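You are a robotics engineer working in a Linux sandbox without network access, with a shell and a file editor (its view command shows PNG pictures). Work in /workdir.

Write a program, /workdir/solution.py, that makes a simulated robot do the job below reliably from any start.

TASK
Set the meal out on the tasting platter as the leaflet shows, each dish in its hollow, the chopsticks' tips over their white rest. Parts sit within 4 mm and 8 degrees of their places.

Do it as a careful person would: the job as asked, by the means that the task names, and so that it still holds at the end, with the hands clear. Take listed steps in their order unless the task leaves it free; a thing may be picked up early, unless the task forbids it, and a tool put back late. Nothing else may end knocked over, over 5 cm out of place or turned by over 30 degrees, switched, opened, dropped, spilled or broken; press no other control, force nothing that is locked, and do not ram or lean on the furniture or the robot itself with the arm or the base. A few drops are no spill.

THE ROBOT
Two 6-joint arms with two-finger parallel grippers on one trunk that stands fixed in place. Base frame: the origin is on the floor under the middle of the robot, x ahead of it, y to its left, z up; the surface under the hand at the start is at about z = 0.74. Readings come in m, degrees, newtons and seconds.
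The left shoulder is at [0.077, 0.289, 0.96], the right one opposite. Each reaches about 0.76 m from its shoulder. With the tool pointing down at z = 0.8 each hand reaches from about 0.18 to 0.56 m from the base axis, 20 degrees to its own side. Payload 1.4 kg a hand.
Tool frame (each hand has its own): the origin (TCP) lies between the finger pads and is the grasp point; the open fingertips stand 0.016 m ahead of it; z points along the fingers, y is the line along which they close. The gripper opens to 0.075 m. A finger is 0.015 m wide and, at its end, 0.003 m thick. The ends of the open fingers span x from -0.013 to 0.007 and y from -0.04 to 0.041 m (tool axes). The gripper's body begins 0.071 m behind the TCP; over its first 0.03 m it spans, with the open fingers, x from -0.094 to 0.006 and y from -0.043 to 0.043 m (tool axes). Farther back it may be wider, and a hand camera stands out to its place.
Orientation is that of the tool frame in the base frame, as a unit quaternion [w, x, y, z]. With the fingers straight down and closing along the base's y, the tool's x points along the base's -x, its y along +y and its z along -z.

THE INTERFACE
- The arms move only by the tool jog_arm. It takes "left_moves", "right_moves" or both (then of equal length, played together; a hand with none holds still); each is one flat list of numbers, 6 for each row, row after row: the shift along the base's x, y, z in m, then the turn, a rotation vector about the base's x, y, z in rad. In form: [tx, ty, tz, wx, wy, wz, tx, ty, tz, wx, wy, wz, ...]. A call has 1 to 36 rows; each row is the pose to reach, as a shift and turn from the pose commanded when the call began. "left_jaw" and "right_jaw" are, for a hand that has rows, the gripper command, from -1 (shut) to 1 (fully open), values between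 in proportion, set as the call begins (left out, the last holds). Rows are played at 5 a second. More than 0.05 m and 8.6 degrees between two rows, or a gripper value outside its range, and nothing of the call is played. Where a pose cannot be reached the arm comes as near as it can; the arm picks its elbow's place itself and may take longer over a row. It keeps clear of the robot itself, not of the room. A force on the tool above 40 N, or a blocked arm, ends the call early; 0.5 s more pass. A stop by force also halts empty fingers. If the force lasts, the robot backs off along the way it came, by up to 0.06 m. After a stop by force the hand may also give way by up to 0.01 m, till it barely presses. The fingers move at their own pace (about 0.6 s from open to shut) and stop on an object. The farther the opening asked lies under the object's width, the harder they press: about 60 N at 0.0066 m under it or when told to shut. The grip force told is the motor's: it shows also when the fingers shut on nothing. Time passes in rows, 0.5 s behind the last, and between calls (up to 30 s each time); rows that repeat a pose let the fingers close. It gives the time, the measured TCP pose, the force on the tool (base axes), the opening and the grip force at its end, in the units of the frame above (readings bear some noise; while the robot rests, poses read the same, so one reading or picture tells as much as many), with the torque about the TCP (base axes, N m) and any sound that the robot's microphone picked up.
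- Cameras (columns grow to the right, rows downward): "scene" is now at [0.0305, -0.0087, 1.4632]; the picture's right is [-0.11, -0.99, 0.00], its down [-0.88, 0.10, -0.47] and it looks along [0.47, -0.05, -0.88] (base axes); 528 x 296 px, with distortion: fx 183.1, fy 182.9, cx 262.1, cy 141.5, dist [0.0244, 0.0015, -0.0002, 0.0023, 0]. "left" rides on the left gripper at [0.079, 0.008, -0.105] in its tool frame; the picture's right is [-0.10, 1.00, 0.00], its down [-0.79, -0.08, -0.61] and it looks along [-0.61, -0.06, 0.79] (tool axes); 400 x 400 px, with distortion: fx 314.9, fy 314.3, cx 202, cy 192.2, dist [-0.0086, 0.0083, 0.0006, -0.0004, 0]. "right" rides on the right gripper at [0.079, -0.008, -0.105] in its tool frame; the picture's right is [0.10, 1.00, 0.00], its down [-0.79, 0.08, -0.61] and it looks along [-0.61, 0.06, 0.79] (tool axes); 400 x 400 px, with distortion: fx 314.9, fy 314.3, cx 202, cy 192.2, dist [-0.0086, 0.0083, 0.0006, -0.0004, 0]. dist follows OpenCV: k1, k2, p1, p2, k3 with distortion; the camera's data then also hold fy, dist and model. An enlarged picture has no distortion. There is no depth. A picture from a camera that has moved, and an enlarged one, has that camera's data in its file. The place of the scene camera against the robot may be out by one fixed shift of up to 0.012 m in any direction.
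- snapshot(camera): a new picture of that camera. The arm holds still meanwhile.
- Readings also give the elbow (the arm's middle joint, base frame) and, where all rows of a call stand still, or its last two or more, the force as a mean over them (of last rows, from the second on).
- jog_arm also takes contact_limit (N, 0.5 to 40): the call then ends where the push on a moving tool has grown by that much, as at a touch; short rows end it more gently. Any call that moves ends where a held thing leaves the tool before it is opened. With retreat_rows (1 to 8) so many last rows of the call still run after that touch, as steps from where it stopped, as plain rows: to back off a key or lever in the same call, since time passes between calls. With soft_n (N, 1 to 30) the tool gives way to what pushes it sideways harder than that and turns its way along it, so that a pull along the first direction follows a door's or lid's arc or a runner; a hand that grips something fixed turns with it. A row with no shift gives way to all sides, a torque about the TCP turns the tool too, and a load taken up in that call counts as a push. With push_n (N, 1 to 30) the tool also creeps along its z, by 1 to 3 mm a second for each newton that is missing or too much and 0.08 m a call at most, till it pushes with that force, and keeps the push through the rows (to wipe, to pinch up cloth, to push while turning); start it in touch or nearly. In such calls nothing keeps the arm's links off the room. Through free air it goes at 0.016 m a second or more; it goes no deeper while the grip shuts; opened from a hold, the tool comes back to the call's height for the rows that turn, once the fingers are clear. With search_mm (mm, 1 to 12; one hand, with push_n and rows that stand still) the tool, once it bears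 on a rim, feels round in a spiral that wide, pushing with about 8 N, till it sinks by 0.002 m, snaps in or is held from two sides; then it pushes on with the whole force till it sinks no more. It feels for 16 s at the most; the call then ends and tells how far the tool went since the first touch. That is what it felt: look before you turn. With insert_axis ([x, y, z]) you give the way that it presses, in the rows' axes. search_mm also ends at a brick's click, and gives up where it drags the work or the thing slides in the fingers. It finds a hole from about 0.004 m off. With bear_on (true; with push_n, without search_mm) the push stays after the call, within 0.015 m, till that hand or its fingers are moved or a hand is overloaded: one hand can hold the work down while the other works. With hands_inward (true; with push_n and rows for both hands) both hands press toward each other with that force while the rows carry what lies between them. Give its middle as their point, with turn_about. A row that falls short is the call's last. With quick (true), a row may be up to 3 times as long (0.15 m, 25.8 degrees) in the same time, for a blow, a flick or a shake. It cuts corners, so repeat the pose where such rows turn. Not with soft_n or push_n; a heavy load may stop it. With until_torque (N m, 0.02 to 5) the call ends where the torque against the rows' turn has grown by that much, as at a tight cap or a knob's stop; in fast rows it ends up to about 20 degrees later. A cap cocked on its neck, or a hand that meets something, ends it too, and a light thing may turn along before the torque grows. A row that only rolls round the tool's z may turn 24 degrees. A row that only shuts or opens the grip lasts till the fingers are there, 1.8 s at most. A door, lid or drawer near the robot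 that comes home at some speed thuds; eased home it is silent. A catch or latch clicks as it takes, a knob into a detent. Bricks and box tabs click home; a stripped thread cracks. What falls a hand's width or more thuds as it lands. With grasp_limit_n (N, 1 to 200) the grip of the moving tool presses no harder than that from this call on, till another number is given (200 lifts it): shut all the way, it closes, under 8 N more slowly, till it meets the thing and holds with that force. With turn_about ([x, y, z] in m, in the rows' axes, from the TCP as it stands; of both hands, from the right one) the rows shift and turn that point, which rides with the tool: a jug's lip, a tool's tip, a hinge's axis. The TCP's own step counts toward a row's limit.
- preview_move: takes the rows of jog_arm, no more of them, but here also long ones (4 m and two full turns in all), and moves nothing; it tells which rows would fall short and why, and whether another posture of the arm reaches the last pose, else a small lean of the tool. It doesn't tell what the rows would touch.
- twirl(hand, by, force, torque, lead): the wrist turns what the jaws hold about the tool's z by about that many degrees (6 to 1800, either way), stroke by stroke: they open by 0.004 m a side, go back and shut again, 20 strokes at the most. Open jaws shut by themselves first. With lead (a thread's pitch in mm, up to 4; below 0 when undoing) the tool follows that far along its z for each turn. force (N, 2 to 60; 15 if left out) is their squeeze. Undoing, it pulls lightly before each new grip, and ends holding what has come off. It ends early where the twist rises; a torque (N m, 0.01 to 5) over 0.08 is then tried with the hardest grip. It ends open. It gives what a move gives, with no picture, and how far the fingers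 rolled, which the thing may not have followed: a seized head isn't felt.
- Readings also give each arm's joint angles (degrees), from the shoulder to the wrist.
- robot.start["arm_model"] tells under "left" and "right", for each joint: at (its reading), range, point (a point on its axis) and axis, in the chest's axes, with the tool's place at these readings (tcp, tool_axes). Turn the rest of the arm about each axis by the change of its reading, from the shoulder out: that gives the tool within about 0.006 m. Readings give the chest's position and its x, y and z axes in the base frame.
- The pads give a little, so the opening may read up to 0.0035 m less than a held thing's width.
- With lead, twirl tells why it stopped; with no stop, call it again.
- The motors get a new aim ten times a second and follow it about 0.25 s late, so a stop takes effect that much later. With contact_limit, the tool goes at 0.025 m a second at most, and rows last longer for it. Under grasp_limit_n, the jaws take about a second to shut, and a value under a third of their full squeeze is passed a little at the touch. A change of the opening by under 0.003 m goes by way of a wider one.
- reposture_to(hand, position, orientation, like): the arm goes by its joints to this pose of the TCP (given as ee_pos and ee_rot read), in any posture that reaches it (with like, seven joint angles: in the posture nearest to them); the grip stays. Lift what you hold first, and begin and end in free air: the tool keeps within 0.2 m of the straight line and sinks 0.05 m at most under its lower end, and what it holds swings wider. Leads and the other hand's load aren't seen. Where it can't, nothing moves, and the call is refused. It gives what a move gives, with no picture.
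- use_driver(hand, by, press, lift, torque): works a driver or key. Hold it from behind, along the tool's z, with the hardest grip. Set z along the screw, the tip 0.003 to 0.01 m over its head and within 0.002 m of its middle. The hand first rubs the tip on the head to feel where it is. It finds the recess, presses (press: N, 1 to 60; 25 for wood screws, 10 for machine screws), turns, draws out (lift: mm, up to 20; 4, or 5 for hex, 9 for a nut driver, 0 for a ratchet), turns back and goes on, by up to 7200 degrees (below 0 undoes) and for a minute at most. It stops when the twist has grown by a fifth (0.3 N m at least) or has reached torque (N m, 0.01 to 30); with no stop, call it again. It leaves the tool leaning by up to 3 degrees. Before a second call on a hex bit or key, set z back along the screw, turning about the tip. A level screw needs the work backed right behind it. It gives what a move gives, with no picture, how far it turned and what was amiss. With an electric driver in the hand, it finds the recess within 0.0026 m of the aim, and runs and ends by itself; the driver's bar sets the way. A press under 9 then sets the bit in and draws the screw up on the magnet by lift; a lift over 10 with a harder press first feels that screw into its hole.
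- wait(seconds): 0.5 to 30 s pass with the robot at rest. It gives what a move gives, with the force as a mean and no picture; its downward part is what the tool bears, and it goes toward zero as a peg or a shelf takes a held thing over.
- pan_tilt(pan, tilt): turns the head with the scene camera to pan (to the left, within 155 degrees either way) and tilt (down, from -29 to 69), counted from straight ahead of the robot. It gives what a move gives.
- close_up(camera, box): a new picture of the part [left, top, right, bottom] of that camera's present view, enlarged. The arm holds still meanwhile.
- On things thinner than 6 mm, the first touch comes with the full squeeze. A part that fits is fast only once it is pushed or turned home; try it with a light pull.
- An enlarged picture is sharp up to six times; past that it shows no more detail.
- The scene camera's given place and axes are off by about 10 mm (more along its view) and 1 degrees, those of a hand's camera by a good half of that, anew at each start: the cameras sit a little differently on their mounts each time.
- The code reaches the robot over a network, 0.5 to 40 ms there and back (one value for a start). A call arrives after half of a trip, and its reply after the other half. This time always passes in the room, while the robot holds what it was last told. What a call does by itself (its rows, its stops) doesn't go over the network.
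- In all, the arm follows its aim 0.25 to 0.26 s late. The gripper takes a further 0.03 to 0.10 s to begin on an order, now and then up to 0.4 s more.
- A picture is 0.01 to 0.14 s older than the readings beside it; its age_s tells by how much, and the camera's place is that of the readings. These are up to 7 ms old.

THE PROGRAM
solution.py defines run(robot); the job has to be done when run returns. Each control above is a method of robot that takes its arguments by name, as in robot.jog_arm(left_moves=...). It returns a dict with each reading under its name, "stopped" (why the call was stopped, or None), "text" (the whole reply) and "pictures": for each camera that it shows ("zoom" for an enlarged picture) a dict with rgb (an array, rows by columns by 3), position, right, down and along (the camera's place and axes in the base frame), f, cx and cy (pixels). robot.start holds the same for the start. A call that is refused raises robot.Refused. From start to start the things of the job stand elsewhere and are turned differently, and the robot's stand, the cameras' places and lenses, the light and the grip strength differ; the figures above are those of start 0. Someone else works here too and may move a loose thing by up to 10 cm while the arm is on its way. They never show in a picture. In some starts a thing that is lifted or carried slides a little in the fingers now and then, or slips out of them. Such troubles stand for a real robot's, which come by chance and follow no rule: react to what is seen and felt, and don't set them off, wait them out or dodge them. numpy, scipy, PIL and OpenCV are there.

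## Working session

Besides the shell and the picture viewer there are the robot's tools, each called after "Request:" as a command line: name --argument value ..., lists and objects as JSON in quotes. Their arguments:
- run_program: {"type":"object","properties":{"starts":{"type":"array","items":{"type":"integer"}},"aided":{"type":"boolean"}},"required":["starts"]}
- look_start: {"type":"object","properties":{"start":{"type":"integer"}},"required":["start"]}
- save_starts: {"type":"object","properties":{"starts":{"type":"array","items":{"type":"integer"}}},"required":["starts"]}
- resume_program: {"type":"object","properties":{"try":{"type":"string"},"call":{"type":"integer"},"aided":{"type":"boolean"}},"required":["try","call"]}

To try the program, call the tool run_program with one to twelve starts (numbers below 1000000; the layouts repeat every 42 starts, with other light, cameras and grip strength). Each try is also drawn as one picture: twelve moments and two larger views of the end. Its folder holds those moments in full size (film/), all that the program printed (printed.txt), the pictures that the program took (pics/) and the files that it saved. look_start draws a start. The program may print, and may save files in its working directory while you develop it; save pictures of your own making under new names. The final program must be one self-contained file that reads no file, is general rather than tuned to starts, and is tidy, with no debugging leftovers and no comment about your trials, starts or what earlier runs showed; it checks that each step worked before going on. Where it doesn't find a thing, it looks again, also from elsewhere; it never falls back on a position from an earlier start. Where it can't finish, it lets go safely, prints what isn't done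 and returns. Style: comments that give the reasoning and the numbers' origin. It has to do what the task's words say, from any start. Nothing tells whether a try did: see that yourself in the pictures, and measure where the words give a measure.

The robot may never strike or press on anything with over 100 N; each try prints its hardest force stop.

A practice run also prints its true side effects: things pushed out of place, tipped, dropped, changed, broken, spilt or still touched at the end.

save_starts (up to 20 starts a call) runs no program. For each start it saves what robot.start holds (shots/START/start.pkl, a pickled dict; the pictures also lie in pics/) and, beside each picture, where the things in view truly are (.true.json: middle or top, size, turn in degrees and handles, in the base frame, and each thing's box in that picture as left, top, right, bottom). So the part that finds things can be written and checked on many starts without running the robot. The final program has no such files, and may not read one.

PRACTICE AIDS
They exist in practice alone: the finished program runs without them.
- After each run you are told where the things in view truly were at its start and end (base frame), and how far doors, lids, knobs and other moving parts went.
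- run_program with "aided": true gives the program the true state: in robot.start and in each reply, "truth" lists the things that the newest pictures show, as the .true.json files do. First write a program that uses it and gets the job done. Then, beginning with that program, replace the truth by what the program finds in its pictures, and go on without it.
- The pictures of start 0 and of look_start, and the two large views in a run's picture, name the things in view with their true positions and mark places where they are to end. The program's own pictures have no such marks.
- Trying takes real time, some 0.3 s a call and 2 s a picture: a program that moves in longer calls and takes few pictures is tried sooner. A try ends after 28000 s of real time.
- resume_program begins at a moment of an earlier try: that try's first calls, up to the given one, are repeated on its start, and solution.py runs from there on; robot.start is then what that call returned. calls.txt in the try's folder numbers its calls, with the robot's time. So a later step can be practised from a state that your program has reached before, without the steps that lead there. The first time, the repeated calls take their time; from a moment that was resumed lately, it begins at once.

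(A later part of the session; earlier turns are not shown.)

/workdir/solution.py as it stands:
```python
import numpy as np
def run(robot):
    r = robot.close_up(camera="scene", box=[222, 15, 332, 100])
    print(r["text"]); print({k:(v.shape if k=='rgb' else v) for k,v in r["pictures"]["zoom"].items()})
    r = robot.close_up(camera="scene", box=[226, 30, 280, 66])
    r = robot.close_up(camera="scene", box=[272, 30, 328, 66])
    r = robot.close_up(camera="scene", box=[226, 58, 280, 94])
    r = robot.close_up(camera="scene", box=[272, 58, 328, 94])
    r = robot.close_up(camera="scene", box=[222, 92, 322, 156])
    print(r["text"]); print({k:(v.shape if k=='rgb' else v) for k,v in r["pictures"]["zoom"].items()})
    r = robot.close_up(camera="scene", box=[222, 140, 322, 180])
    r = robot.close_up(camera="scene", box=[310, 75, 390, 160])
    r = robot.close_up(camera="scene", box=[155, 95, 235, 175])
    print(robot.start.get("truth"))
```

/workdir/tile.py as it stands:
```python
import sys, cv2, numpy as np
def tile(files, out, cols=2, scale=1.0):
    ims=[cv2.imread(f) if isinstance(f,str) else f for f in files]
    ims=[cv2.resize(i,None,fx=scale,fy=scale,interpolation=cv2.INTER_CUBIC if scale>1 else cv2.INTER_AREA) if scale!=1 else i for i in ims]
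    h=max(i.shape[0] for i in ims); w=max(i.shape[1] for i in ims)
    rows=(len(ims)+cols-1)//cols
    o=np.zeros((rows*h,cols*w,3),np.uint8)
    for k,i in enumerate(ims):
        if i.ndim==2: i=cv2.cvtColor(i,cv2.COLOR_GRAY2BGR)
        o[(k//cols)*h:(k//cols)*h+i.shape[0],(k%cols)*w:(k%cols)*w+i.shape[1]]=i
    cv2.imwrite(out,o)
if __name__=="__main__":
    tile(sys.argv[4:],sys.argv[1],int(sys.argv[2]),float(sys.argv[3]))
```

View /workdir/my/a.png

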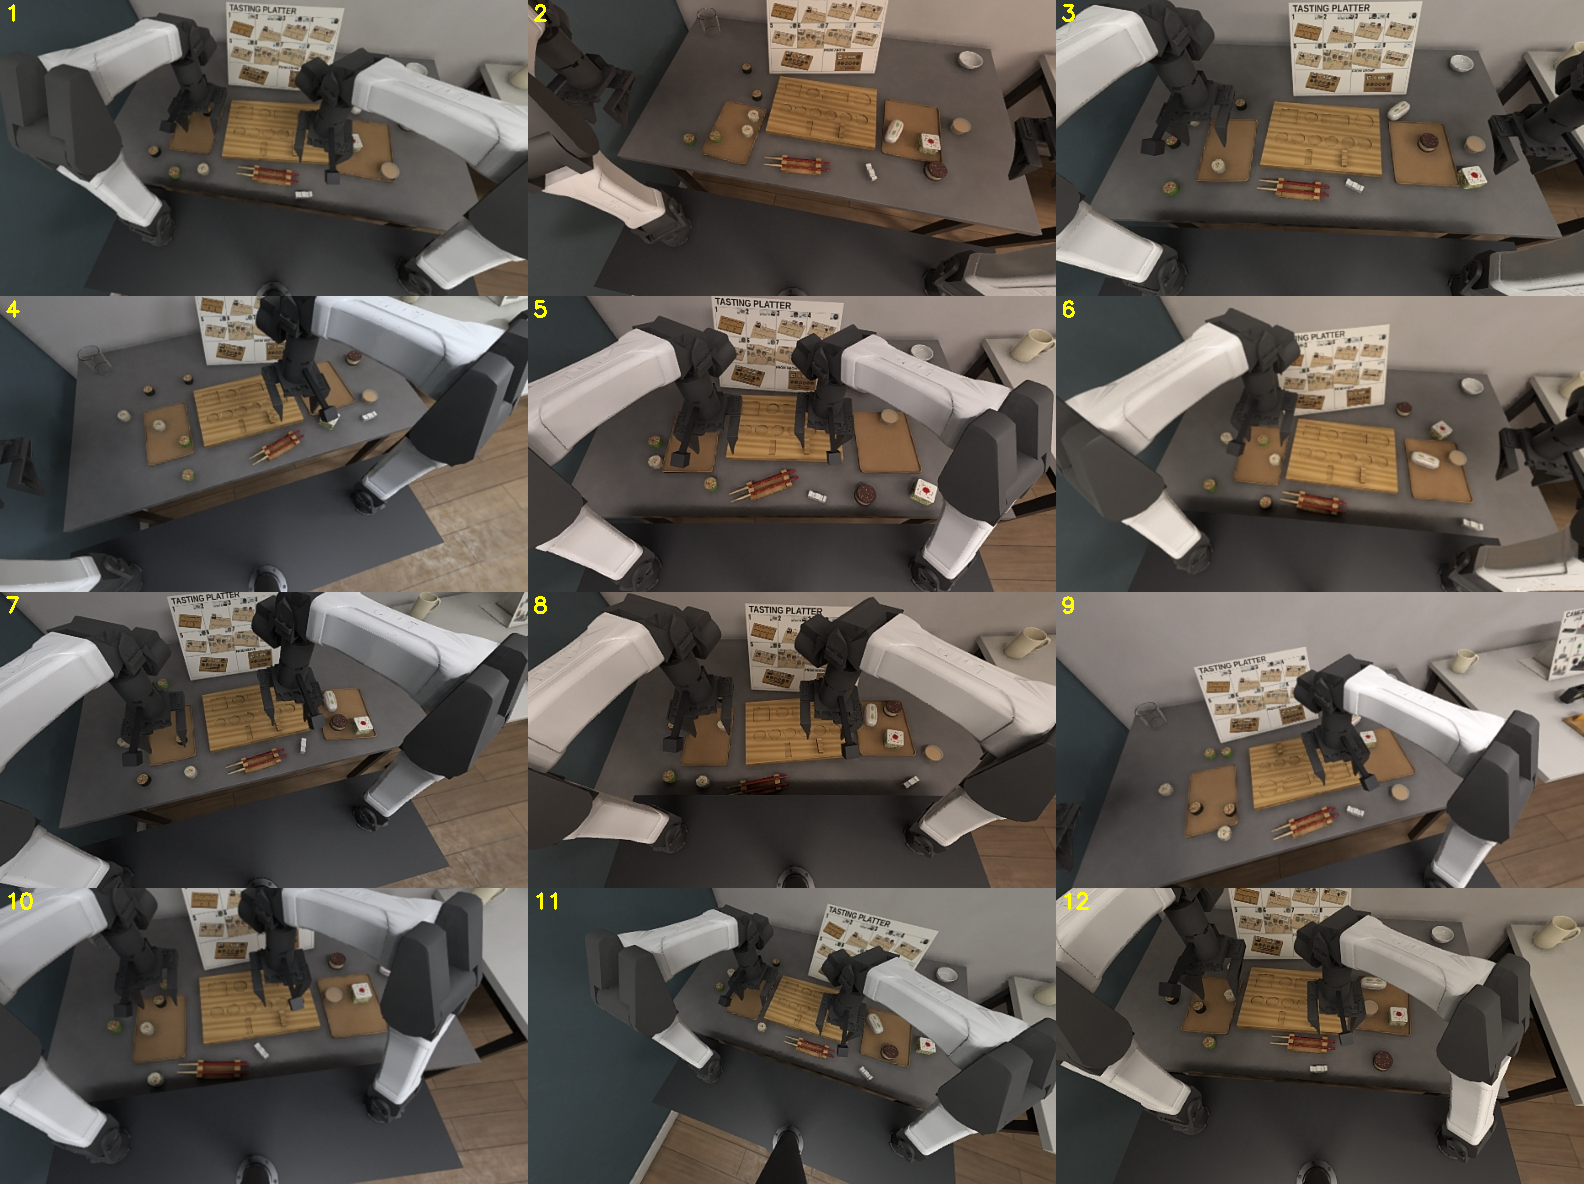

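```bash
cd /workdir; cat > lib0.py <<'EOF'
import numpy as np, time, pickle, cv2
from scipy.spatial.transform import Rotation as Rot
def pose(r,h):
    q=r[h+"_ee_rot"]; return np.array(r[h+"_ee_pos"],float), Rot.from_quat([q[1],q[2],q[3],q[0]])
def down(yaw,tilt=0):
    return Rot.from_euler('z',yaw,degrees=True)*Rot.from_euler('y',180-tilt,degrees=True)
def rows_to(p0,R0,p1,R1,n):
    w=(R1*R0.inv()).as_rotvec(); out=[]
    for k in range(1,n+1):
        s=k/n; out+=list((p1-p0)*s)+list(w*s)
    return [float(x) for x in out]
def nrows(p0,R0,p1,R1,v=0.035,w=7):
    return max(1,int(np.ceil(max(np.linalg.norm(p1-p0)/v,np.degrees((R1*R0.inv()).magnitude())/w))))
def go(robot,r,targets,v=0.035,**kw):
    n=max(nrows(*pose(r,h),np.array(p),R,v) for h,(p,R) in targets.items())
    a={h+"_moves":rows_to(*pose(r,h),np.array(p),R,n) for h,(p,R) in targets.items()}
    return robot.jog_arm(**a,**kw)
def proj(c,P):
    d=np.atleast_2d(P)-c['position']; z=d@c['along']
    return np.stack([c['cx']+c['f']*(d@c['right'])/z,c['cy']+c.get('fy',c['f'])*(d@c['down'])/z],-1)
def zoom_on(robot,cam,name,pts):
    uv=proj(cam,pts); lo=uv.min(0); hi=uv.max(0)
    H,W=cam['rgb'].shape[:2]
    return robot.close_up(camera=name,box=[int(max(0,lo[0])),int(max(0,lo[1])),int(min(W,hi[0])),int(min(H,hi[1]))])
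EOF
cat lib0.py > solution.py; cat >> solution.py <<'EOF'
def run(robot):
    r=robot.start
    t0=time.time()
    r=go(robot,r,{"left":([0.14,0.53,1.0],down(70)),"right":([0.14,-0.53,1.0],down(-70))})
    print(time.time()-t0, r.keys(), r["pictures"].keys()); print(r["text"])
    t0=time.time()
    r=robot.pan_tilt(pan=0,tilt=55)
    print(time.time()-t0, r["pictures"].keys())
    if "scene" not in r["pictures"]: r=robot.snapshot(camera="scene")
    cam=r["pictures"]["scene"]; out={"scene":cam,"truth":r.get("truth")}
    c=np.array([t for t in r["truth"] if t["name"]=="tasting platter"][0]["centre"])
    t0=time.time()
    out["platter"]=zoom_on(robot,cam,"scene",[c+[a*0.15,b*0.21,0] for a in(-1,1) for b in (-1,1)])["pictures"]["zoom"]
    print(time.time()-t0)
    out["leaflet"]=zoom_on(robot,cam,"scene",[c+[0.17,b*0.27,-0.02] for b in (-1,1)]+[c+[0.40,b*0.27,0.27] for b in (-1,1)])["pictures"]["zoom"]
    out["leaflow"]=zoom_on(robot,cam,"scene",[c+[0.17,b*0.27,-0.02] for b in (-1,1)]+[c+[0.26,b*0.27,0.07] for b in (-1,1)])["pictures"]["zoom"]
    pickle.dump(out,open("survey.pkl","wb"))
    print("ok")
EOF
```

```text
(no output)
```

Request:
run_program --starts '[1,2,3,9]' --aided true

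```text
start 1: the program ran to its end; ended at 5 s after 6 calls; force stops 0; side effects: none; picture: runs/004_start1/film.png
truly, at the start (base frame, m): tasting platter middle [0.471, 0.057, 0.76], turned -85.0 degrees; nori sushi piece middle [0.516, 0.338, 0.756], turned -40.0 degrees; cucumber sushi piece middle [0.464, 0.412, 0.756], turned 31.0 degrees; sesame sushi piece middle [0.614, 0.364, 0.752], turned 50.0 degrees; sesame sushi piece middle [0.276, 0.283, 0.752], turned -40.0 degrees; nori sushi piece middle [0.316, 0.478, 0.752], turned 35.0 degrees; cucumber sushi piece middle [0.25, 0.377, 0.752], turned -102.0 degrees; lasagne square middle [0.449, -0.216, 0.762], turned 104.0 degrees; peanut sauce pot middle [0.359, -0.331, 0.76], turned -66.0 degrees; mint summer roll middle [0.636, -0.23, 0.758], turned -160.0 degrees; small cookie sandwich middle [0.571, -0.426, 0.757], turned -3.0 degrees; chopstick rest middle [0.24, -0.062, 0.751], turned -170.0 degrees; red chopstick middle [0.277, 0.062, 0.761], turned -90.0 degrees; red chopstick middle [0.301, 0.062, 0.761], turned -90.0 degrees; chopstick holder middle [0.289, 0.047, 0.751], turned -90.0 degrees; sushi tray middle [0.45, 0.36, 0.745], turned -90.0 degrees
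truly, at the end (base frame, m): tasting platter middle [0.471, 0.057, 0.76], turned -85.0 degrees; nori sushi piece middle [0.516, 0.338, 0.756], turned -40.0 degrees; cucumber sushi piece middle [0.464, 0.412, 0.756], turned 31.0 degrees; sesame sushi piece middle [0.614, 0.364, 0.752], turned 50.0 degrees; sesame sushi piece middle [0.276, 0.283, 0.752], turned -40.0 degrees; nori sushi piece middle [0.316, 0.478, 0.752], turned 35.0 degrees; cucumber sushi piece middle [0.25, 0.377, 0.752], turned -102.0 degrees; lasagne square middle [0.449, -0.216, 0.762], turned 104.0 degrees; peanut sauce pot middle [0.359, -0.331, 0.76], turned -66.0 degrees; mint summer roll middle [0.636, -0.23, 0.758], turned -160.0 degrees; small cookie sandwich middle [0.571, -0.426, 0.757], turned -3.0 degrees; chopstick rest middle [0.24, -0.062, 0.751], turned -170.0 degrees; red chopstick middle [0.277, 0.062, 0.761], turned -90.0 degrees; red chopstick middle [0.301, 0.062, 0.761], turned -90.0 degrees; sushi tray middle [0.45, 0.36, 0.745], turned -90.0 degrees
2.953427314758301 dict_keys(['stopped', 'text', 't', 'left_ee_pos', 'left_ee_rot', 'left_force', 'left_torque', 'left_opening', 'left_grip_force', 'left_joint angles', 'left_elbow', 'right_ee_pos', 'right_ee_rot', 'right_force', 'right_torque', 'right_opening', 'right_grip_force', 'right_joint angles', 'right_elbow', "left joints allow a turn about the tool's z of", "right joints allow a turn about the tool's z of", 'chest position', 'chest axes', 'head pan, tilt', 'truth', 'pictures']) dict_keys([])
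t: 3.4
left_ee_pos: [0.1394, 0.5292, 0.9994]
left_ee_rot: [0.002, -0.571, 0.821, 0.002]
left_force: [-1.3, -5.4, -3.2]
left_torque: [0.06, 0.02, -0.02]
left_opening: 0.0751
left_grip_force: 0.0
left_joint angles: [-70.7, 2.9, 0.0, 97.2, 79.6, 90.0, -1.0]
left_elbow: [0.0682, 0.3331, 1.2254]
right_ee_pos: [0.1405, -0.527, 0.9985]
right_ee_rot: [0.002, 0.571, 0.821, -0.002]
right_force: [-0.5, 3.3, -1.7]
right_torque: [-0.01, -0.04, -0.05]
right_opening: 0.0749
right_grip_force: 0.1
right_joint angles: [-70.2, 2.5, 0.0, 97.7, 79.4, 90.1, -0.5]
right_elbow: [0.0703, -0.3276, 1.2232]
left joints allow a turn about the tool's z of: [120.0, -120.0]
right joints allow a turn about the tool's z of: [120.0, -120.0]
chest position: [0.0, 0.0001, 0.9601]
chest axes: [[1.0, 0.0, 0.0], [0.0, 1.0, 0.0], [0.0, 0.0, 1.0]]
head pan, tilt: [8.8, 61.6]
0.9543282985687256 dict_keys([])
0.8856761455535889
ok

start 2: the program ran to its end; ended at 4 s after 6 calls; force stops 0; side effects: none; picture: runs/004_start2/film.png
truly, at the start (base frame, m): tasting platter middle [0.555, -0.003, 0.76], turned -90.0 degrees; nori sushi piece middle [0.578, 0.252, 0.752], turned 102.0 degrees; cucumber sushi piece middle [0.351, 0.428, 0.752], turned -158.0 degrees; sesame sushi piece middle [0.482, 0.239, 0.756], turned -83.0 degrees; sesame sushi piece middle [0.417, 0.243, 0.756], turned -93.0 degrees; nori sushi piece middle [0.703, 0.325, 0.752], turned -53.0 degrees; cucumber sushi piece middle [0.375, 0.344, 0.756], turned 96.0 degrees; lasagne square middle [0.478, -0.357, 0.762], turned -89.0 degrees; peanut sauce pot middle [0.568, -0.467, 0.756], turned 26.0 degrees; mint summer roll middle [0.507, -0.248, 0.762], turned 159.0 degrees; small cookie sandwich middle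 [0.387, -0.373, 0.757], turned 25.0 degrees; chopstick rest middle [0.346, -0.179, 0.751], turned 115.0 degrees; red chopstick middle [0.316, 0.055, 0.761], turned -85.0 degrees; red chopstick middle [0.339, 0.057, 0.761], turned -85.0 degrees; sushi tray middle [0.417, 0.288, 0.745], turned -95.0 degrees; takeaway tray middle [0.535, -0.312, 0.745], turned -92.0 degrees
truly, at the end (base frame, m): tasting platter middle [0.555, -0.003, 0.76], turned -90.0 degrees; nori sushi piece middle [0.578, 0.252, 0.752], turned 102.0 degrees; cucumber sushi piece middle [0.351, 0.428, 0.752], turned -158.0 degrees; sesame sushi piece middle [0.482, 0.239, 0.756], turned -83.0 degrees; sesame sushi piece middle [0.417, 0.243, 0.756], turned -93.0 degrees; nori sushi piece middle [0.703, 0.325, 0.752], turned -53.0 degrees; cucumber sushi piece middle [0.375, 0.344, 0.756], turned 96.0 degrees; lasagne square middle [0.478, -0.357, 0.762], turned -89.0 degrees; peanut sauce pot middle [0.568, -0.467, 0.756], turned 26.0 degrees; mint summer roll middle [0.507, -0.248, 0.762], turned 159.0 degrees; small cookie sandwich middle [0.387, -0.373, 0.757], turned 25.0 degrees; chopstick rest middle [0.346, -0.179, 0.751], turned 115.0 degrees; red chopstick middle [0.316, 0.055, 0.761], turned -85.0 degrees; red chopstick middle [0.339, 0.057, 0.761], turned -85.0 degrees; sushi tray middle [0.417, 0.288, 0.745], turned -95.0 degrees
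2.3138833045959473 dict_keys(['stopped', 'text', 't', 'left_ee_pos', 'left_ee_rot', 'left_force', 'left_torque', 'left_opening', 'left_grip_force', 'left_joint angles', 'left_elbow', 'right_ee_pos', 'right_ee_rot', 'right_force', 'right_torque', 'right_opening', 'right_grip_force', 'right_joint angles', 'right_elbow', "left joints allow a turn about the tool's z of", "right joints allow a turn about the tool's z of", 'chest position', 'chest axes', 'head pan, tilt', 'truth', 'pictures']) dict_keys([])
t: 2.6
left_ee_pos: [0.1415, 0.5322, 1.0008]
left_ee_rot: [-0.002, -0.566, 0.824, 0.002]
left_force: [1.2, 2.9, 2.4]
left_torque: [-0.01, 0.05, -0.06]
left_opening: 0.0752
left_grip_force: 0.0
left_joint angles: [-70.2, 4.0, 0.0, 95.7, 80.3, 90.3, -1.2]
left_elbow: [0.0755, 0.3336, 1.2238]
right_ee_pos: [0.1381, -0.5273, 0.9992]
right_ee_rot: [-0.004, 0.566, 0.825, 0.0]
right_force: [-0.6, 3.5, -2.2]
right_torque: [-0.03, 0.02, 0.08]
right_opening: 0.075
right_grip_force: 0.0
right_joint angles: [-70.5, 3.1, 0.0, 97.2, 80.1, 90.4, -1.6]
right_elbow: [0.07, -0.333, 1.2259]
left joints allow a turn about the tool's z of: [120.0, -120.0]
right joints allow a turn about the tool's z of: [120.0, -120.0]
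chest position: [0.0, -0.0001, 0.9598]
chest axes: [[1.0, 0.0, 0.0], [0.0, 1.0, 0.0], [0.0, 0.0, 1.0]]
head pan, tilt: [10.6, 61.6]
1.0020897388458252 dict_keys([])
0.8822734355926514
ok

start 3: the program ran to its end; ended at 4 s after 6 calls; force stops 0; side effects: none; picture: runs/004_start3/film.png
truly, at the start (base frame, m): tasting platter middle [0.489, -0.007, 0.76], turned -93.0 degrees; nori sushi piece middle [0.447, 0.479, 0.752], turned -106.0 degrees; cucumber sushi piece middle [0.291, 0.432, 0.752], turned 8.0 degrees; sesame sushi piece middle [0.537, 0.439, 0.752], turned -179.0 degrees; sesame sushi piece middle [0.366, 0.31, 0.756], turned -27.0 degrees; nori sushi piece middle [0.613, 0.292, 0.752], turned 6.0 degrees; cucumber sushi piece middle [0.65, 0.395, 0.752], turned -53.0 degrees; lasagne square middle [0.359, -0.449, 0.758], turned 99.0 degrees; peanut sauce pot middle [0.471, -0.488, 0.756], turned 150.0 degrees; mint summer roll middle [0.603, -0.267, 0.759], turned 131.0 degrees; small cookie sandwich middle [0.474, -0.343, 0.761], turned 177.0 degrees; chopstick rest middle [0.32, -0.103, 0.751], turned -27.0 degrees; red chopstick middle [0.292, 0.077, 0.761], turned -94.0 degrees; red chopstick middle [0.316, 0.076, 0.761], turned -94.0 degrees; takeaway tray middle [0.448, -0.322, 0.745], turned -91.0 degrees; sushi tray middle [0.435, 0.298, 0.745], turned -88.0 degrees
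truly, at the end (base frame, m): tasting platter middle [0.489, -0.007, 0.76], turned -93.0 degrees; nori sushi piece middle [0.447, 0.479, 0.752], turned -106.0 degrees; cucumber sushi piece middle [0.291, 0.432, 0.752], turned 8.0 degrees; sesame sushi piece middle [0.537, 0.439, 0.752], turned -179.0 degrees; sesame sushi piece middle [0.366, 0.31, 0.756], turned -27.0 degrees; nori sushi piece middle [0.613, 0.292, 0.752], turned 6.0 degrees; cucumber sushi piece middle [0.65, 0.395, 0.752], turned -53.0 degrees; lasagne square middle [0.359, -0.449, 0.758], turned 99.0 degrees; peanut sauce pot middle [0.471, -0.488, 0.756], turned 150.0 degrees; mint summer roll middle [0.603, -0.267, 0.759], turned 131.0 degrees; small cookie sandwich middle [0.474, -0.343, 0.761], turned 177.0 degrees; chopstick rest middle [0.32, -0.103, 0.751], turned -27.0 degrees; red chopstick middle [0.292, 0.077, 0.761], turned -94.0 degrees; red chopstick middle [0.316, 0.076, 0.761], turned -94.0 degrees
2.4418118000030518 dict_keys(['stopped', 'text', 't', 'left_ee_pos', 'left_ee_rot', 'left_force', 'left_torque', 'left_opening', 'left_grip_force', 'left_joint angles', 'left_elbow', 'right_ee_pos', 'right_ee_rot', 'right_force', 'right_torque', 'right_opening', 'right_grip_force', 'right_joint angles', 'right_elbow', "left joints allow a turn about the tool's z of", "right joints allow a turn about the tool's z of", 'chest position', 'chest axes', 'head pan, tilt', 'truth', 'pictures']) dict_keys([])
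t: 2.8
left_ee_pos: [0.1387, 0.5258, 0.9996]
left_ee_rot: [-0.005, -0.57, 0.822, 0.001]
left_force: [-1.4, -5.1, -3.9]
left_torque: [0.01, 0.05, 0.03]
left_opening: 0.075
left_grip_force: 0.0
left_joint angles: [-70.4, 2.9, 0.0, 97.3, 80.2, 90.4, -0.8]
left_elbow: [0.0709, 0.3338, 1.2257]
right_ee_pos: [0.1396, -0.5278, 0.9982]
right_ee_rot: [-0.001, 0.569, 0.822, -0.002]
right_force: [-1.9, 3.6, -2.4]
right_torque: [-0.05, 0.0, 0.04]
right_opening: 0.0748
right_grip_force: 0.1
right_joint angles: [-70.4, 2.9, 0.0, 97.4, 79.7, 90.3, -1.0]
right_elbow: [0.0706, -0.333, 1.2228]
left joints allow a turn about the tool's z of: [120.0, -120.0]
right joints allow a turn about the tool's z of: [120.0, -120.0]
chest position: [0.0001, 0.0002, 0.9601]
chest axes: [[1.0, 0.0, 0.0], [0.0, 1.0, 0.0], [0.0, 0.0, 1.0]]
head pan, tilt: [1.7, 59.6]
0.9168431758880615 dict_keys([])
0.8306646347045898
ok

start 9: the program ran to its end; ended at 4 s after 6 calls; force stops 0; side effects: none; picture: runs/004_start9/film.png
truly, at the start (base frame, m): tasting platter middle [0.519, -0.077, 0.76], turned 90.0 degrees; nori sushi piece middle [0.411, 0.185, 0.756], turned 156.0 degrees; cucumber sushi piece middle [0.65, 0.195, 0.752], turned -86.0 degrees; sesame sushi piece middle [0.342, 0.201, 0.752], turned 151.0 degrees; sesame sushi piece middle [0.542, 0.398, 0.752], turned 35.0 degrees; nori sushi piece middle [0.444, 0.291, 0.756], turned 120.0 degrees; cucumber sushi piece middle [0.66, 0.258, 0.752], turned 160.0 degrees; lasagne square middle [0.565, -0.351, 0.762], turned 81.0 degrees; peanut sauce pot middle [0.325, -0.368, 0.756], turned 91.0 degrees; mint summer roll middle [0.68, -0.328, 0.758], turned 120.0 degrees; chopstick rest middle [0.305, -0.205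, 0.751], turned -35.0 degrees; red chopstick middle [0.296, -0.045, 0.761], turned -84.0 degrees; red chopstick middle [0.319, -0.042, 0.761], turned -84.0 degrees; chopstick holder middle [0.309, -0.058, 0.751], turned -84.0 degrees; sushi tray middle [0.476, 0.243, 0.745], turned -89.0 degrees; takeaway tray middle [0.5, -0.375, 0.745], turned -90.0 degrees
truly, at the end (base frame, m): tasting platter middle [0.519, -0.077, 0.76], turned 90.0 degrees; nori sushi piece middle [0.411, 0.185, 0.756], turned 156.0 degrees; cucumber sushi piece middle [0.65, 0.195, 0.752], turned -86.0 degrees; sesame sushi piece middle [0.342, 0.201, 0.752], turned 151.0 degrees; sesame sushi piece middle [0.542, 0.398, 0.752], turned 35.0 degrees; nori sushi piece middle [0.444, 0.291, 0.756], turned 120.0 degrees; cucumber sushi piece middle [0.66, 0.258, 0.752], turned 160.0 degrees; lasagne square middle [0.565, -0.351, 0.762], turned 81.0 degrees; peanut sauce pot middle [0.325, -0.368, 0.756], turned 91.0 degrees; mint summer roll middle [0.68, -0.328, 0.758], turned 120.0 degrees; small cookie sandwich middle [0.643, -0.551, 0.757], turned -121.0 degrees; chopstick rest middle [0.305, -0.205, 0.751], turned -35.0 degrees; red chopstick middle [0.296, -0.045, 0.761], turned -84.0 degrees; red chopstick middle [0.319, -0.042, 0.761], turned -84.0 degrees
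2.636441946029663 dict_keys(['stopped', 'text', 't', 'left_ee_pos', 'left_ee_rot', 'left_force', 'left_torque', 'left_opening', 'left_grip_force', 'left_joint angles', 'left_elbow', 'right_ee_pos', 'right_ee_rot', 'right_force', 'right_torque', 'right_opening', 'right_grip_force', 'right_joint angles', 'right_elbow', "left joints allow a turn about the tool's z of", "right joints allow a turn about the tool's z of", 'chest position', 'chest axes', 'head pan, tilt', 'truth', 'pictures']) dict_keys([])
t: 3.2
left_ee_pos: [0.14, 0.528, 0.9985]
left_ee_rot: [0.0, -0.566, 0.824, 0.003]
left_force: [0.2, -3.2, -2.9]
left_torque: [0.03, -0.03, 0.0]
left_opening: 0.0752
left_grip_force: 0.0
left_joint angles: [-70.3, 2.9, 0.0, 97.4, 79.6, 90.3, -1.2]
left_elbow: [0.0703, 0.3298, 1.2236]
right_ee_pos: [0.1393, -0.5269, 0.9995]
right_ee_rot: [-0.003, 0.573, 0.82, 0.001]
right_force: [-1.7, 5.0, -3.1]
right_torque: [0.04, 0.05, -0.03]
right_opening: 0.0749
right_grip_force: 0.1
right_joint angles: [-70.5, 3.1, 0.0, 97.0, 80.3, 90.1, -0.6]
right_elbow: [0.0715, -0.3345, 1.2232]
left joints allow a turn about the tool's z of: [120.0, -120.0]
right joints allow a turn about the tool's z of: [120.0, -120.0]
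chest position: [0.0001, 0.0002, 0.96]
chest axes: [[1.0, 0.0, 0.0], [0.0, 1.0, 0.0], [0.0, 0.0, 1.0]]
head pan, tilt: [-14.3, 51.3]
0.9298183917999268 dict_keys([])
0.7874915599822998
ok
```

```bash
cd /workdir; ls runs/004_start1 runs/004_start1/pics; python3 - <<'EOF'
import pickle,cv2
from tile import tile
ims=[]
for s in (1,2,3,9):
    d=pickle.load(open(f'runs/004_start{s}/survey.pkl','rb'))
    for k in ('scene','platter','leaflet'):
        ims.append(d[k]['rgb'][:,:,::-1].copy())
tile(ims,'my/a.png',3,1)
ims=[]
for s in (1,2,3,9):
    d=pickle.load(open(f'runs/004_start{s}/survey.pkl','rb'))
    ims.append(d['leaflow']['rgb'][:,:,::-1].copy())
tile(ims,'my/b.png',2,1.5)
EOF
```

```text
runs/004_start1:
calls.txt
film
film.png
pics
printed.txt
solution.py
survey.pkl

runs/004_start1/pics:
000_left.json
000_left.png
000_right.json
000_right.png
000_scene.json
000_scene.png
003_scene.json
003_scene.png
004_zoom.json
004_zoom.png
005_zoom.json
005_zoom.png
006_zoom.json
006_zoom.png
```

View /workdir/my/a.png

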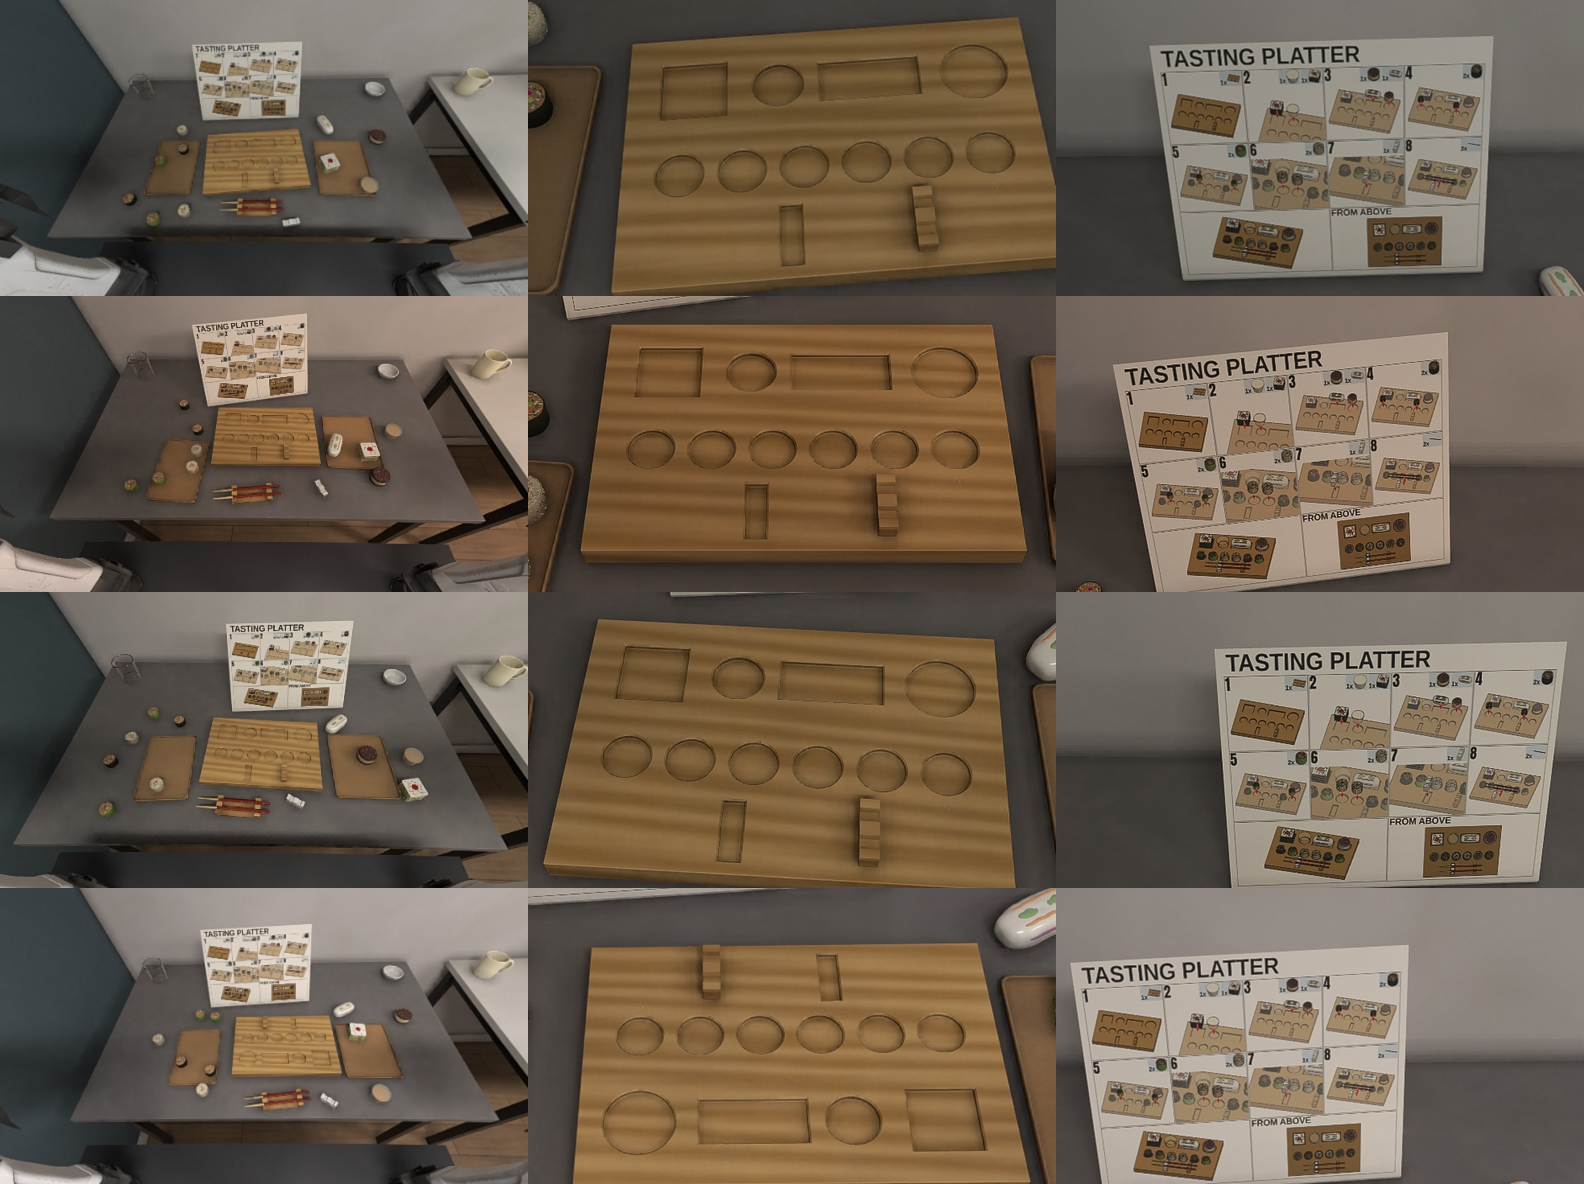

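View /workdir/my/b.png

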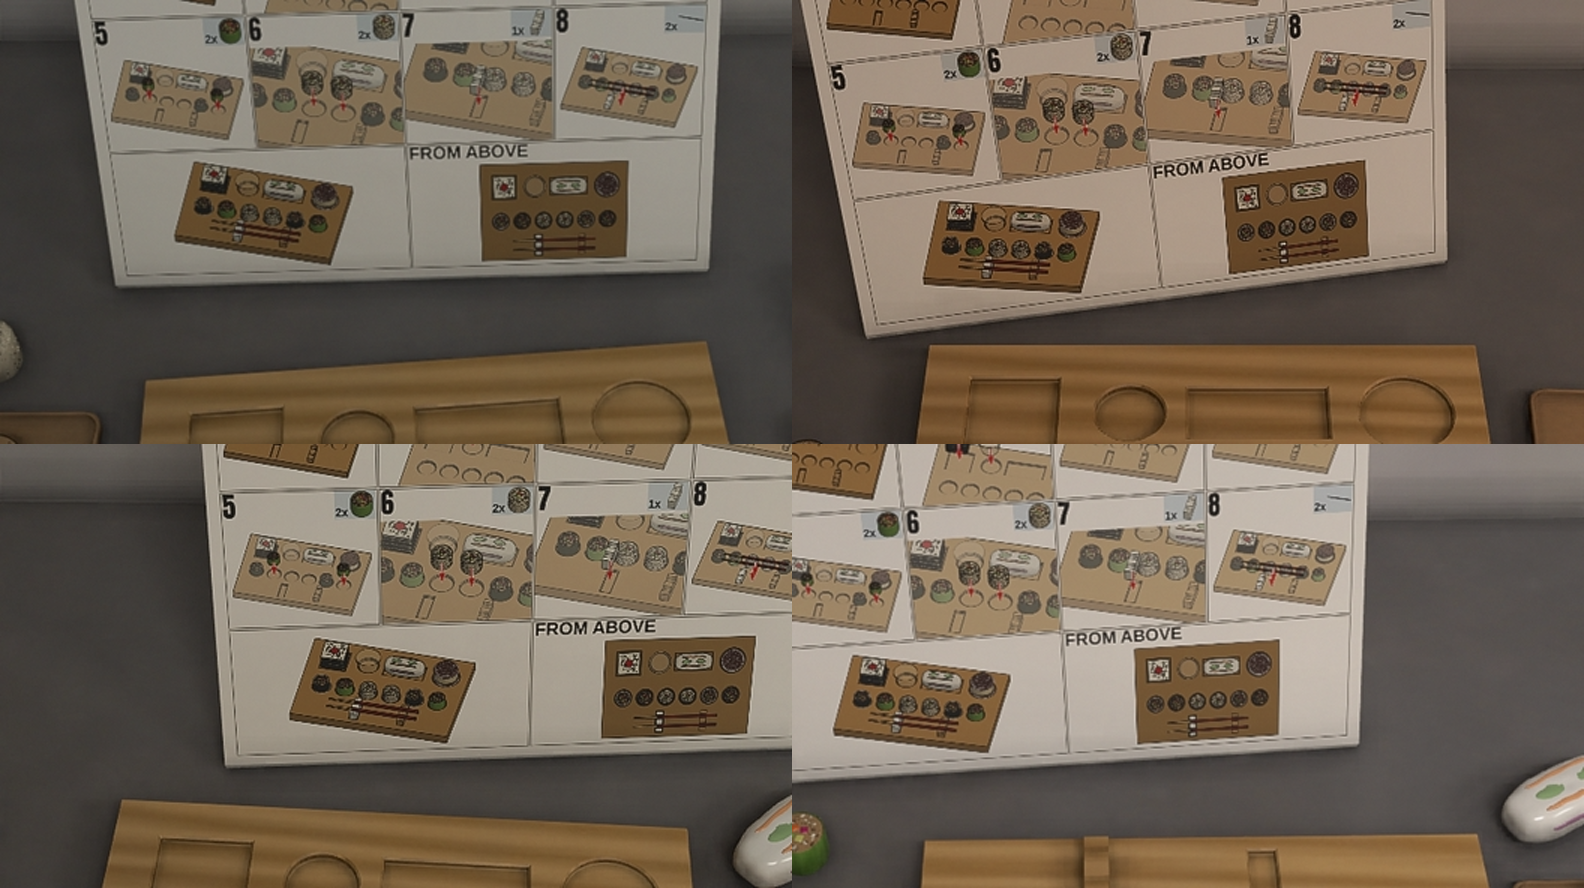

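```bash
cd /workdir; cat > kin0.py <<'EOF'
SIDE={"left":1.0,"right":-1.0}
L1,L2,L3,L4,OFF,BEND=0.264,0.2523,0.074,0.1665,0.044,np.radians(13.76)
def rx(a): c,s=np.cos(a),np.sin(a); return np.array([[1,0,0],[0,c,-s],[0,s,c]])
def ry(a): c,s=np.cos(a),np.sin(a); return np.array([[c,0,s],[0,1,0],[-s,0,c]])
def rz(a): c,s=np.cos(a),np.sin(a); return np.array([[c,-s,0],[s,c,0],[0,0,1]])
def fk(h,q):
    A=rz(q[0]); p=np.array([0.06,0.3*SIDE[h],0.96])+0.02*A[:,0]
    p=p+L1*(A@ry(q[1]))[:,2]+L2*(A@ry(q[1]+q[2]-BEND))[:,2]
    R=A@ry(q[1]+q[2]+q[3]); p=p+L3*R[:,2]; R=R@rx(q[4])@rz(q[5])
    return p+L4*R[:,2]+OFF*R[:,0],R
def ik(h,p,R):
    w=p-L4*R[:,2]-OFF*R[:,0]-np.array([0.06,0.3*SIDE[h],0.96])
    a=np.arctan2(w[1],w[0]); M=rz(-a)@R
    phi=np.arctan2(M[0,2],M[2,2])%(2*np.pi); M=ry(-phi)@M
    b=np.arctan2(-M[1,2],M[2,2]); M=rx(-b)@M; r=np.arctan2(M[1,0],M[0,0])
    x=np.hypot(w[0],w[1])-0.02-L3*np.sin(phi); z=w[2]-L3*np.cos(phi); d=np.hypot(x,z)
    c=(d*d-L1*L1-L2*L2)/(2*L1*L2)
    if abs(c)>1: return None
    e=np.arccos(c); q2=np.arctan2(x,z)-np.arctan2(L2*np.sin(e),L1+L2*np.cos(e))
    return np.array([a,q2,e+BEND,phi-q2-e-BEND,b,r])
def ok(h,p,R):
    q=ik(h,np.array(p,float),R)
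    if q is None: return False
    q=np.degrees(q)
    return 35<q[2]<160 and abs(q[3])<85 and abs(q[4])<80 and abs(q[5])<112
EOF
cat lib0.py kin0.py > t.py; cat >> t.py <<'EOF'
for s in range(4):
    st=pickle.load(open(f'shots/{s}/start.pkl','rb'))
    for h in SIDE:
        p,R=pose(st,h); print(np.round(np.degrees(ik(h,p,R.as_matrix())),1), st['arm_model'][h]['at'])
        c=st['pictures'][h]; Rc=np.stack([c['right'],c['down'],c['along']],1)
        Rt=np.array(st['arm_model'][h]['tool_axes']).T
        print(np.round(Rt.T@(c['position']-p),4), np.round((Rt.T@Rc).T,4).tolist())
EOF
python3 t.py
cat lib0.py kin0.py > solution.py; cat >> solution.py <<'EOF'
PARK={"left":([0.14,0.53,1.0],down(70)),"right":([0.14,-0.53,1.0],down(-70))}
def run(robot):
    r=robot.start
    r=go(robot,r,PARK)
    r=robot.pan_tilt(pan=0,tilt=55)
    r=robot.snapshot(camera="scene")
    cam=r["pictures"]["scene"]; out={"scene":cam,"truth":r.get("truth"),"views":[],"zooms":[]}
    c=np.array([t for t in r["truth"] if t["name"]=="tasting platter"][0]["centre"])
    out["zooms"].append(zoom_on(robot,cam,"scene",[c+[a*0.17,b*0.23,0] for a in(-1,1) for b in (-1,1)])["pictures"]["zoom"])
    for dx in (-0.07,0.07):
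        for dy in (-0.1,0.1):
            out["zooms"].append(zoom_on(robot,cam,"scene",[c+[dx+a*0.09,dy+b*0.12,0] for a in(-1,1) for b in (-1,1)])["pictures"]["zoom"])
    rng=np.random.default_rng(1)
    for h in SIDE:
        for jaw in (-1,0,1):
            r=robot.jog_arm(**{h+"_moves":[0.0]*6*4,h+"_jaw":jaw})
        r=go(robot,r,{h:([0.3,0.2*SIDE[h],0.95],down(0))})
        n=0
        while n<36:
            p=c+[rng.uniform(-0.18,0.08),rng.uniform(-0.17,0.17),rng.uniform(0.075,0.19)]
            az=np.degrees(np.arctan2(p[1]-0.3*SIDE[h],p[0]-0.06))
            tilt=rng.choice([0,0,0,10,20,30]); yaw=az+rng.uniform(-90,90)*(1 if tilt<15 else 0.5)
            R=down(yaw,tilt)
            if not ok(h,p,R.as_matrix()): continue
            M=R.as_matrix(); cp=p+M@[0.079,0,-0.105]; d=M@[-0.61,0,0.79]; hit=cp+d*(0.764-cp[2])/d[2]-c
            if abs(hit[0])>0.11 or abs(hit[1])>0.16: continue
            r=go(robot,r,{h:(p,R)})
            r=robot.snapshot(camera=h); n+=1
            out["views"].append(dict(h=h,target=(p,M),pic=r["pictures"][h],r={k:v for k,v in r.items() if k not in("pictures","truth")}))
        r=go(robot,r,{h:([0.3,0.2*SIDE[h],0.95],down(0))})
        r=go(robot,r,{h:PARK[h]})
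    pickle.dump(out,open("survey.pkl","wb"))
    print("ok")
EOF
```

```text
[-31.7  16.6  82.9  80.2   0.3 -31.3] [31.62, 16.57, 0.0, 82.92, 80.18, 89.58, 31.35]
[ 0.0796  0.0083 -0.1057] [[-0.0975, 0.9952, 0.001], [-0.7887, -0.0767, -0.6099], [-0.607, -0.0603, 0.7925]]
[-35.2   5.  103.7  71.1   0.4 -35. ] [-35.12, 4.99, 0.0, 103.74, 71.11, 90.47, -35.02]
[ 0.0791 -0.0095 -0.1044] [[0.0973, 0.9953, 0.0003], [-0.7885, 0.0772, -0.6101], [-0.6072, 0.0592, 0.7924]]
[-10.6   5.5 102.4  71.2   0.5 -10.4] [10.54, 5.45, 0.0, 102.48, 71.16, 89.48, 10.45]
[ 0.0788  0.0079 -0.1059] [[-0.0982, 0.9951, 0.0009], [-0.7862, -0.0772, -0.6132], [-0.6102, -0.0609, 0.7899]]
[43.6 16.  90.1 73.6  0.2 43.3] [43.68, 15.97, 0.0, 90.14, 73.51, 90.24, 43.41]
[ 0.0807 -0.0066 -0.104 ] [[0.0968, 0.9953, 0.001], [-0.7864, 0.0772, -0.613], [-0.6102, 0.0586, 0.7901]]
[39.6  4.5 91.8 83.2 -0.5 39.5] [-39.64, 4.52, 0.0, 91.83, 83.22, 90.57, -39.52]
[ 0.0786  0.0075 -0.1057] [[-0.1002, 0.995, 0.0009], [-0.7876, -0.0787, -0.6112], [-0.6081, -0.0619, 0.7914]]
[-26.5   5.6  93.7  80.    0.7 -26.1] [-26.46, 5.72, 0.0, 93.67, 80.06, 90.7, -26.19]
[ 0.0797 -0.006  -0.1044] [[0.0948, 0.9955, 0.0009], [-0.7881, 0.0757, -0.611], [-0.6083, 0.0572, 0.7917]]
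[-10.6   5.8  93.3  80.5   0.3 -10.6] [10.64, 5.83, 0.0, 93.29, 80.53, 89.8, 10.63]
[ 0.0791  0.007  -0.1055] [[-0.0974, 0.9952, -0.0003], [-0.7873, -0.0772, -0.6117], [-0.6088, -0.0595, 0.7912]]
[-23.1   6.  102.7  71.4   0.5 -22.9] [-23.1, 5.97, 0.0, 102.78, 71.26, 90.56, -22.85]
[ 0.0778 -0.0064 -0.1041] [[0.0972, 0.9953, -0.0004], [-0.7873, 0.0766, -0.6118], [-0.6089, 0.0599, 0.7911]]
```

Request:
run_program --starts '[0,3]' --aided true

```text
start 0: the program crashed; ended at 14 s after 14 calls; force stops 0; side effects: none; picture: runs/005_start0/film.png
truly, at the start (base frame, m): tasting platter middle [0.504, -0.111, 0.76], turned -92.0 degrees; nori sushi piece middle [0.606, 0.345, 0.752], turned -150.0 degrees; cucumber sushi piece middle [0.338, 0.206, 0.752], turned -47.0 degrees; sesame sushi piece middle [0.487, 0.157, 0.756], turned 106.0 degrees; nori sushi piece middle [0.524, 0.349, 0.752], turned -137.0 degrees; cucumber sushi piece middle [0.342, 0.309, 0.752], turned 32.0 degrees; lasagne square middle [0.505, -0.495, 0.762], turned -120.0 degrees; peanut sauce pot middle [0.665, -0.467, 0.756], turned 123.0 degrees; mint summer roll middle [0.493, -0.408, 0.762], turned 9.0 degrees; small cookie sandwich middle [0.389, -0.479, 0.761], turned 122.0 degrees; chopstick rest middle [0.289, -0.26, 0.751], turned 171.0 degrees; red chopstick middle [0.298, -0.024, 0.761], turned -83.0 degrees; red chopstick middle [0.322, -0.02, 0.761], turned -83.0 degrees; chopstick holder middle [0.312, -0.037, 0.751], turned -83.0 degrees; takeaway tray middle [0.453, -0.46, 0.745], turned -81.0 degrees; sushi tray middle [0.5, 0.21, 0.745], turned -90.0 degrees
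truly, at the end (base frame, m): tasting platter middle [0.504, -0.111, 0.76], turned -92.0 degrees; cucumber sushi piece middle [0.338, 0.206, 0.752], turned -47.0 degrees; sesame sushi piece middle [0.511, 0.247, 0.756], turned -150.0 degrees; sesame sushi piece middle [0.487, 0.157, 0.756], turned 106.0 degrees; nori sushi piece middle [0.524, 0.349, 0.752], turned -137.0 degrees; cucumber sushi piece middle [0.342, 0.309, 0.752], turned 32.0 degrees; lasagne square middle [0.505, -0.495, 0.762], turned -120.0 degrees; peanut sauce pot middle [0.665, -0.467, 0.756], turned 123.0 degrees; mint summer roll middle [0.493, -0.408, 0.762], turned 9.0 degrees; small cookie sandwich middle [0.389, -0.479, 0.761], turned 122.0 degrees; chopstick rest middle [0.289, -0.26, 0.751], turned 171.0 degrees; red chopstick middle [0.298, -0.024, 0.761], turned -83.0 degrees; red chopstick middle [0.322, -0.02, 0.761], turned -83.0 degrees; chopstick holder middle [0.312, -0.037, 0.751], turned -83.0 degrees; sushi tray middle [0.5, 0.21, 0.745], turned -90.0 degrees; leaflet middle [0.806, -0.165, 0.873], turned -97.0 degrees
Traceback (most recent call last):
  File "solution.py", line 76, in run
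    r=go(robot,r,{h:(p,R)})
  File "solution.py", line 15, in go
    n=max(nrows(*pose(r,h),np.array(p),R,v) for h,(p,R) in targets.items())
  File "solution.py", line 15, in <genexpr>
    n=max(nrows(*pose(r,h),np.array(p),R,v) for h,(p,R) in targets.items())
                 ~~~~^^^^^
  File "solution.py", line 4, in pose
    q=r[h+"_ee_rot"]; return np.array(r[h+"_ee_pos"],float), Rot.from_quat([q[1],q[2],q[3],q[0]])
      ~^^^^^^^^^^^^^
KeyError: 'left_ee_rot'

start 3: the program crashed; ended at 14 s after 14 calls; force stops 0; side effects: none; picture: runs/005_start3/film.png
truly, at the start (base frame, m): tasting platter middle [0.489, -0.007, 0.76], turned -93.0 degrees; nori sushi piece middle [0.447, 0.479, 0.752], turned -106.0 degrees; cucumber sushi piece middle [0.291, 0.432, 0.752], turned 8.0 degrees; sesame sushi piece middle [0.537, 0.439, 0.752], turned -179.0 degrees; sesame sushi piece middle [0.366, 0.31, 0.756], turned -27.0 degrees; nori sushi piece middle [0.613, 0.292, 0.752], turned 6.0 degrees; cucumber sushi piece middle [0.65, 0.395, 0.752], turned -53.0 degrees; lasagne square middle [0.359, -0.449, 0.758], turned 99.0 degrees; peanut sauce pot middle [0.471, -0.488, 0.756], turned 150.0 degrees; mint summer roll middle [0.603, -0.267, 0.759], turned 131.0 degrees; small cookie sandwich middle [0.474, -0.343, 0.761], turned 177.0 degrees; chopstick rest middle [0.32, -0.103, 0.751], turned -27.0 degrees; red chopstick middle [0.292, 0.077, 0.761], turned -94.0 degrees; red chopstick middle [0.316, 0.076, 0.761], turned -94.0 degrees; takeaway tray middle [0.448, -0.322, 0.745], turned -91.0 degrees; sushi tray middle [0.435, 0.298, 0.745], turned -88.0 degrees
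truly, at the end (base frame, m): tasting platter middle [0.489, -0.007, 0.76], turned -93.0 degrees; nori sushi piece middle [0.447, 0.479, 0.752], turned -106.0 degrees; cucumber sushi piece middle [0.291, 0.432, 0.752], turned 8.0 degrees; sesame sushi piece middle [0.537, 0.439, 0.752], turned -179.0 degrees; sesame sushi piece middle [0.366, 0.31, 0.756], turned -27.0 degrees; nori sushi piece middle [0.613, 0.292, 0.752], turned 6.0 degrees; lasagne square middle [0.359, -0.449, 0.758], turned 99.0 degrees; peanut sauce pot middle [0.471, -0.488, 0.756], turned 150.0 degrees; mint summer roll middle [0.603, -0.267, 0.759], turned 131.0 degrees; small cookie sandwich middle [0.474, -0.343, 0.761], turned 177.0 degrees; chopstick rest middle [0.32, -0.103, 0.751], turned -27.0 degrees; red chopstick middle [0.292, 0.077, 0.761], turned -94.0 degrees; red chopstick middle [0.316, 0.076, 0.761], turned -94.0 degrees; sushi tray middle [0.435, 0.298, 0.745], turned -88.0 degrees; chopstick holder middle [0.303, 0.062, 0.751], turned -94.0 degrees; leaflet middle [0.777, -0.095, 0.873], turned -87.0 degrees
Traceback (most recent call last):
  File "solution.py", line 76, in run
    r=go(robot,r,{h:(p,R)})
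  File "solution.py", line 15, in go
    n=max(nrows(*pose(r,h),np.array(p),R,v) for h,(p,R) in targets.items())
  File "solution.py", line 15, in <genexpr>
    n=max(nrows(*pose(r,h),np.array(p),R,v) for h,(p,R) in targets.items())
                 ~~~~^^^^^
  File "solution.py", line 4, in pose
    q=r[h+"_ee_rot"]; return np.array(r[h+"_ee_pos"],float), Rot.from_quat([q[1],q[2],q[3],q[0]])
      ~^^^^^^^^^^^^^
KeyError: 'left_ee_rot'
```

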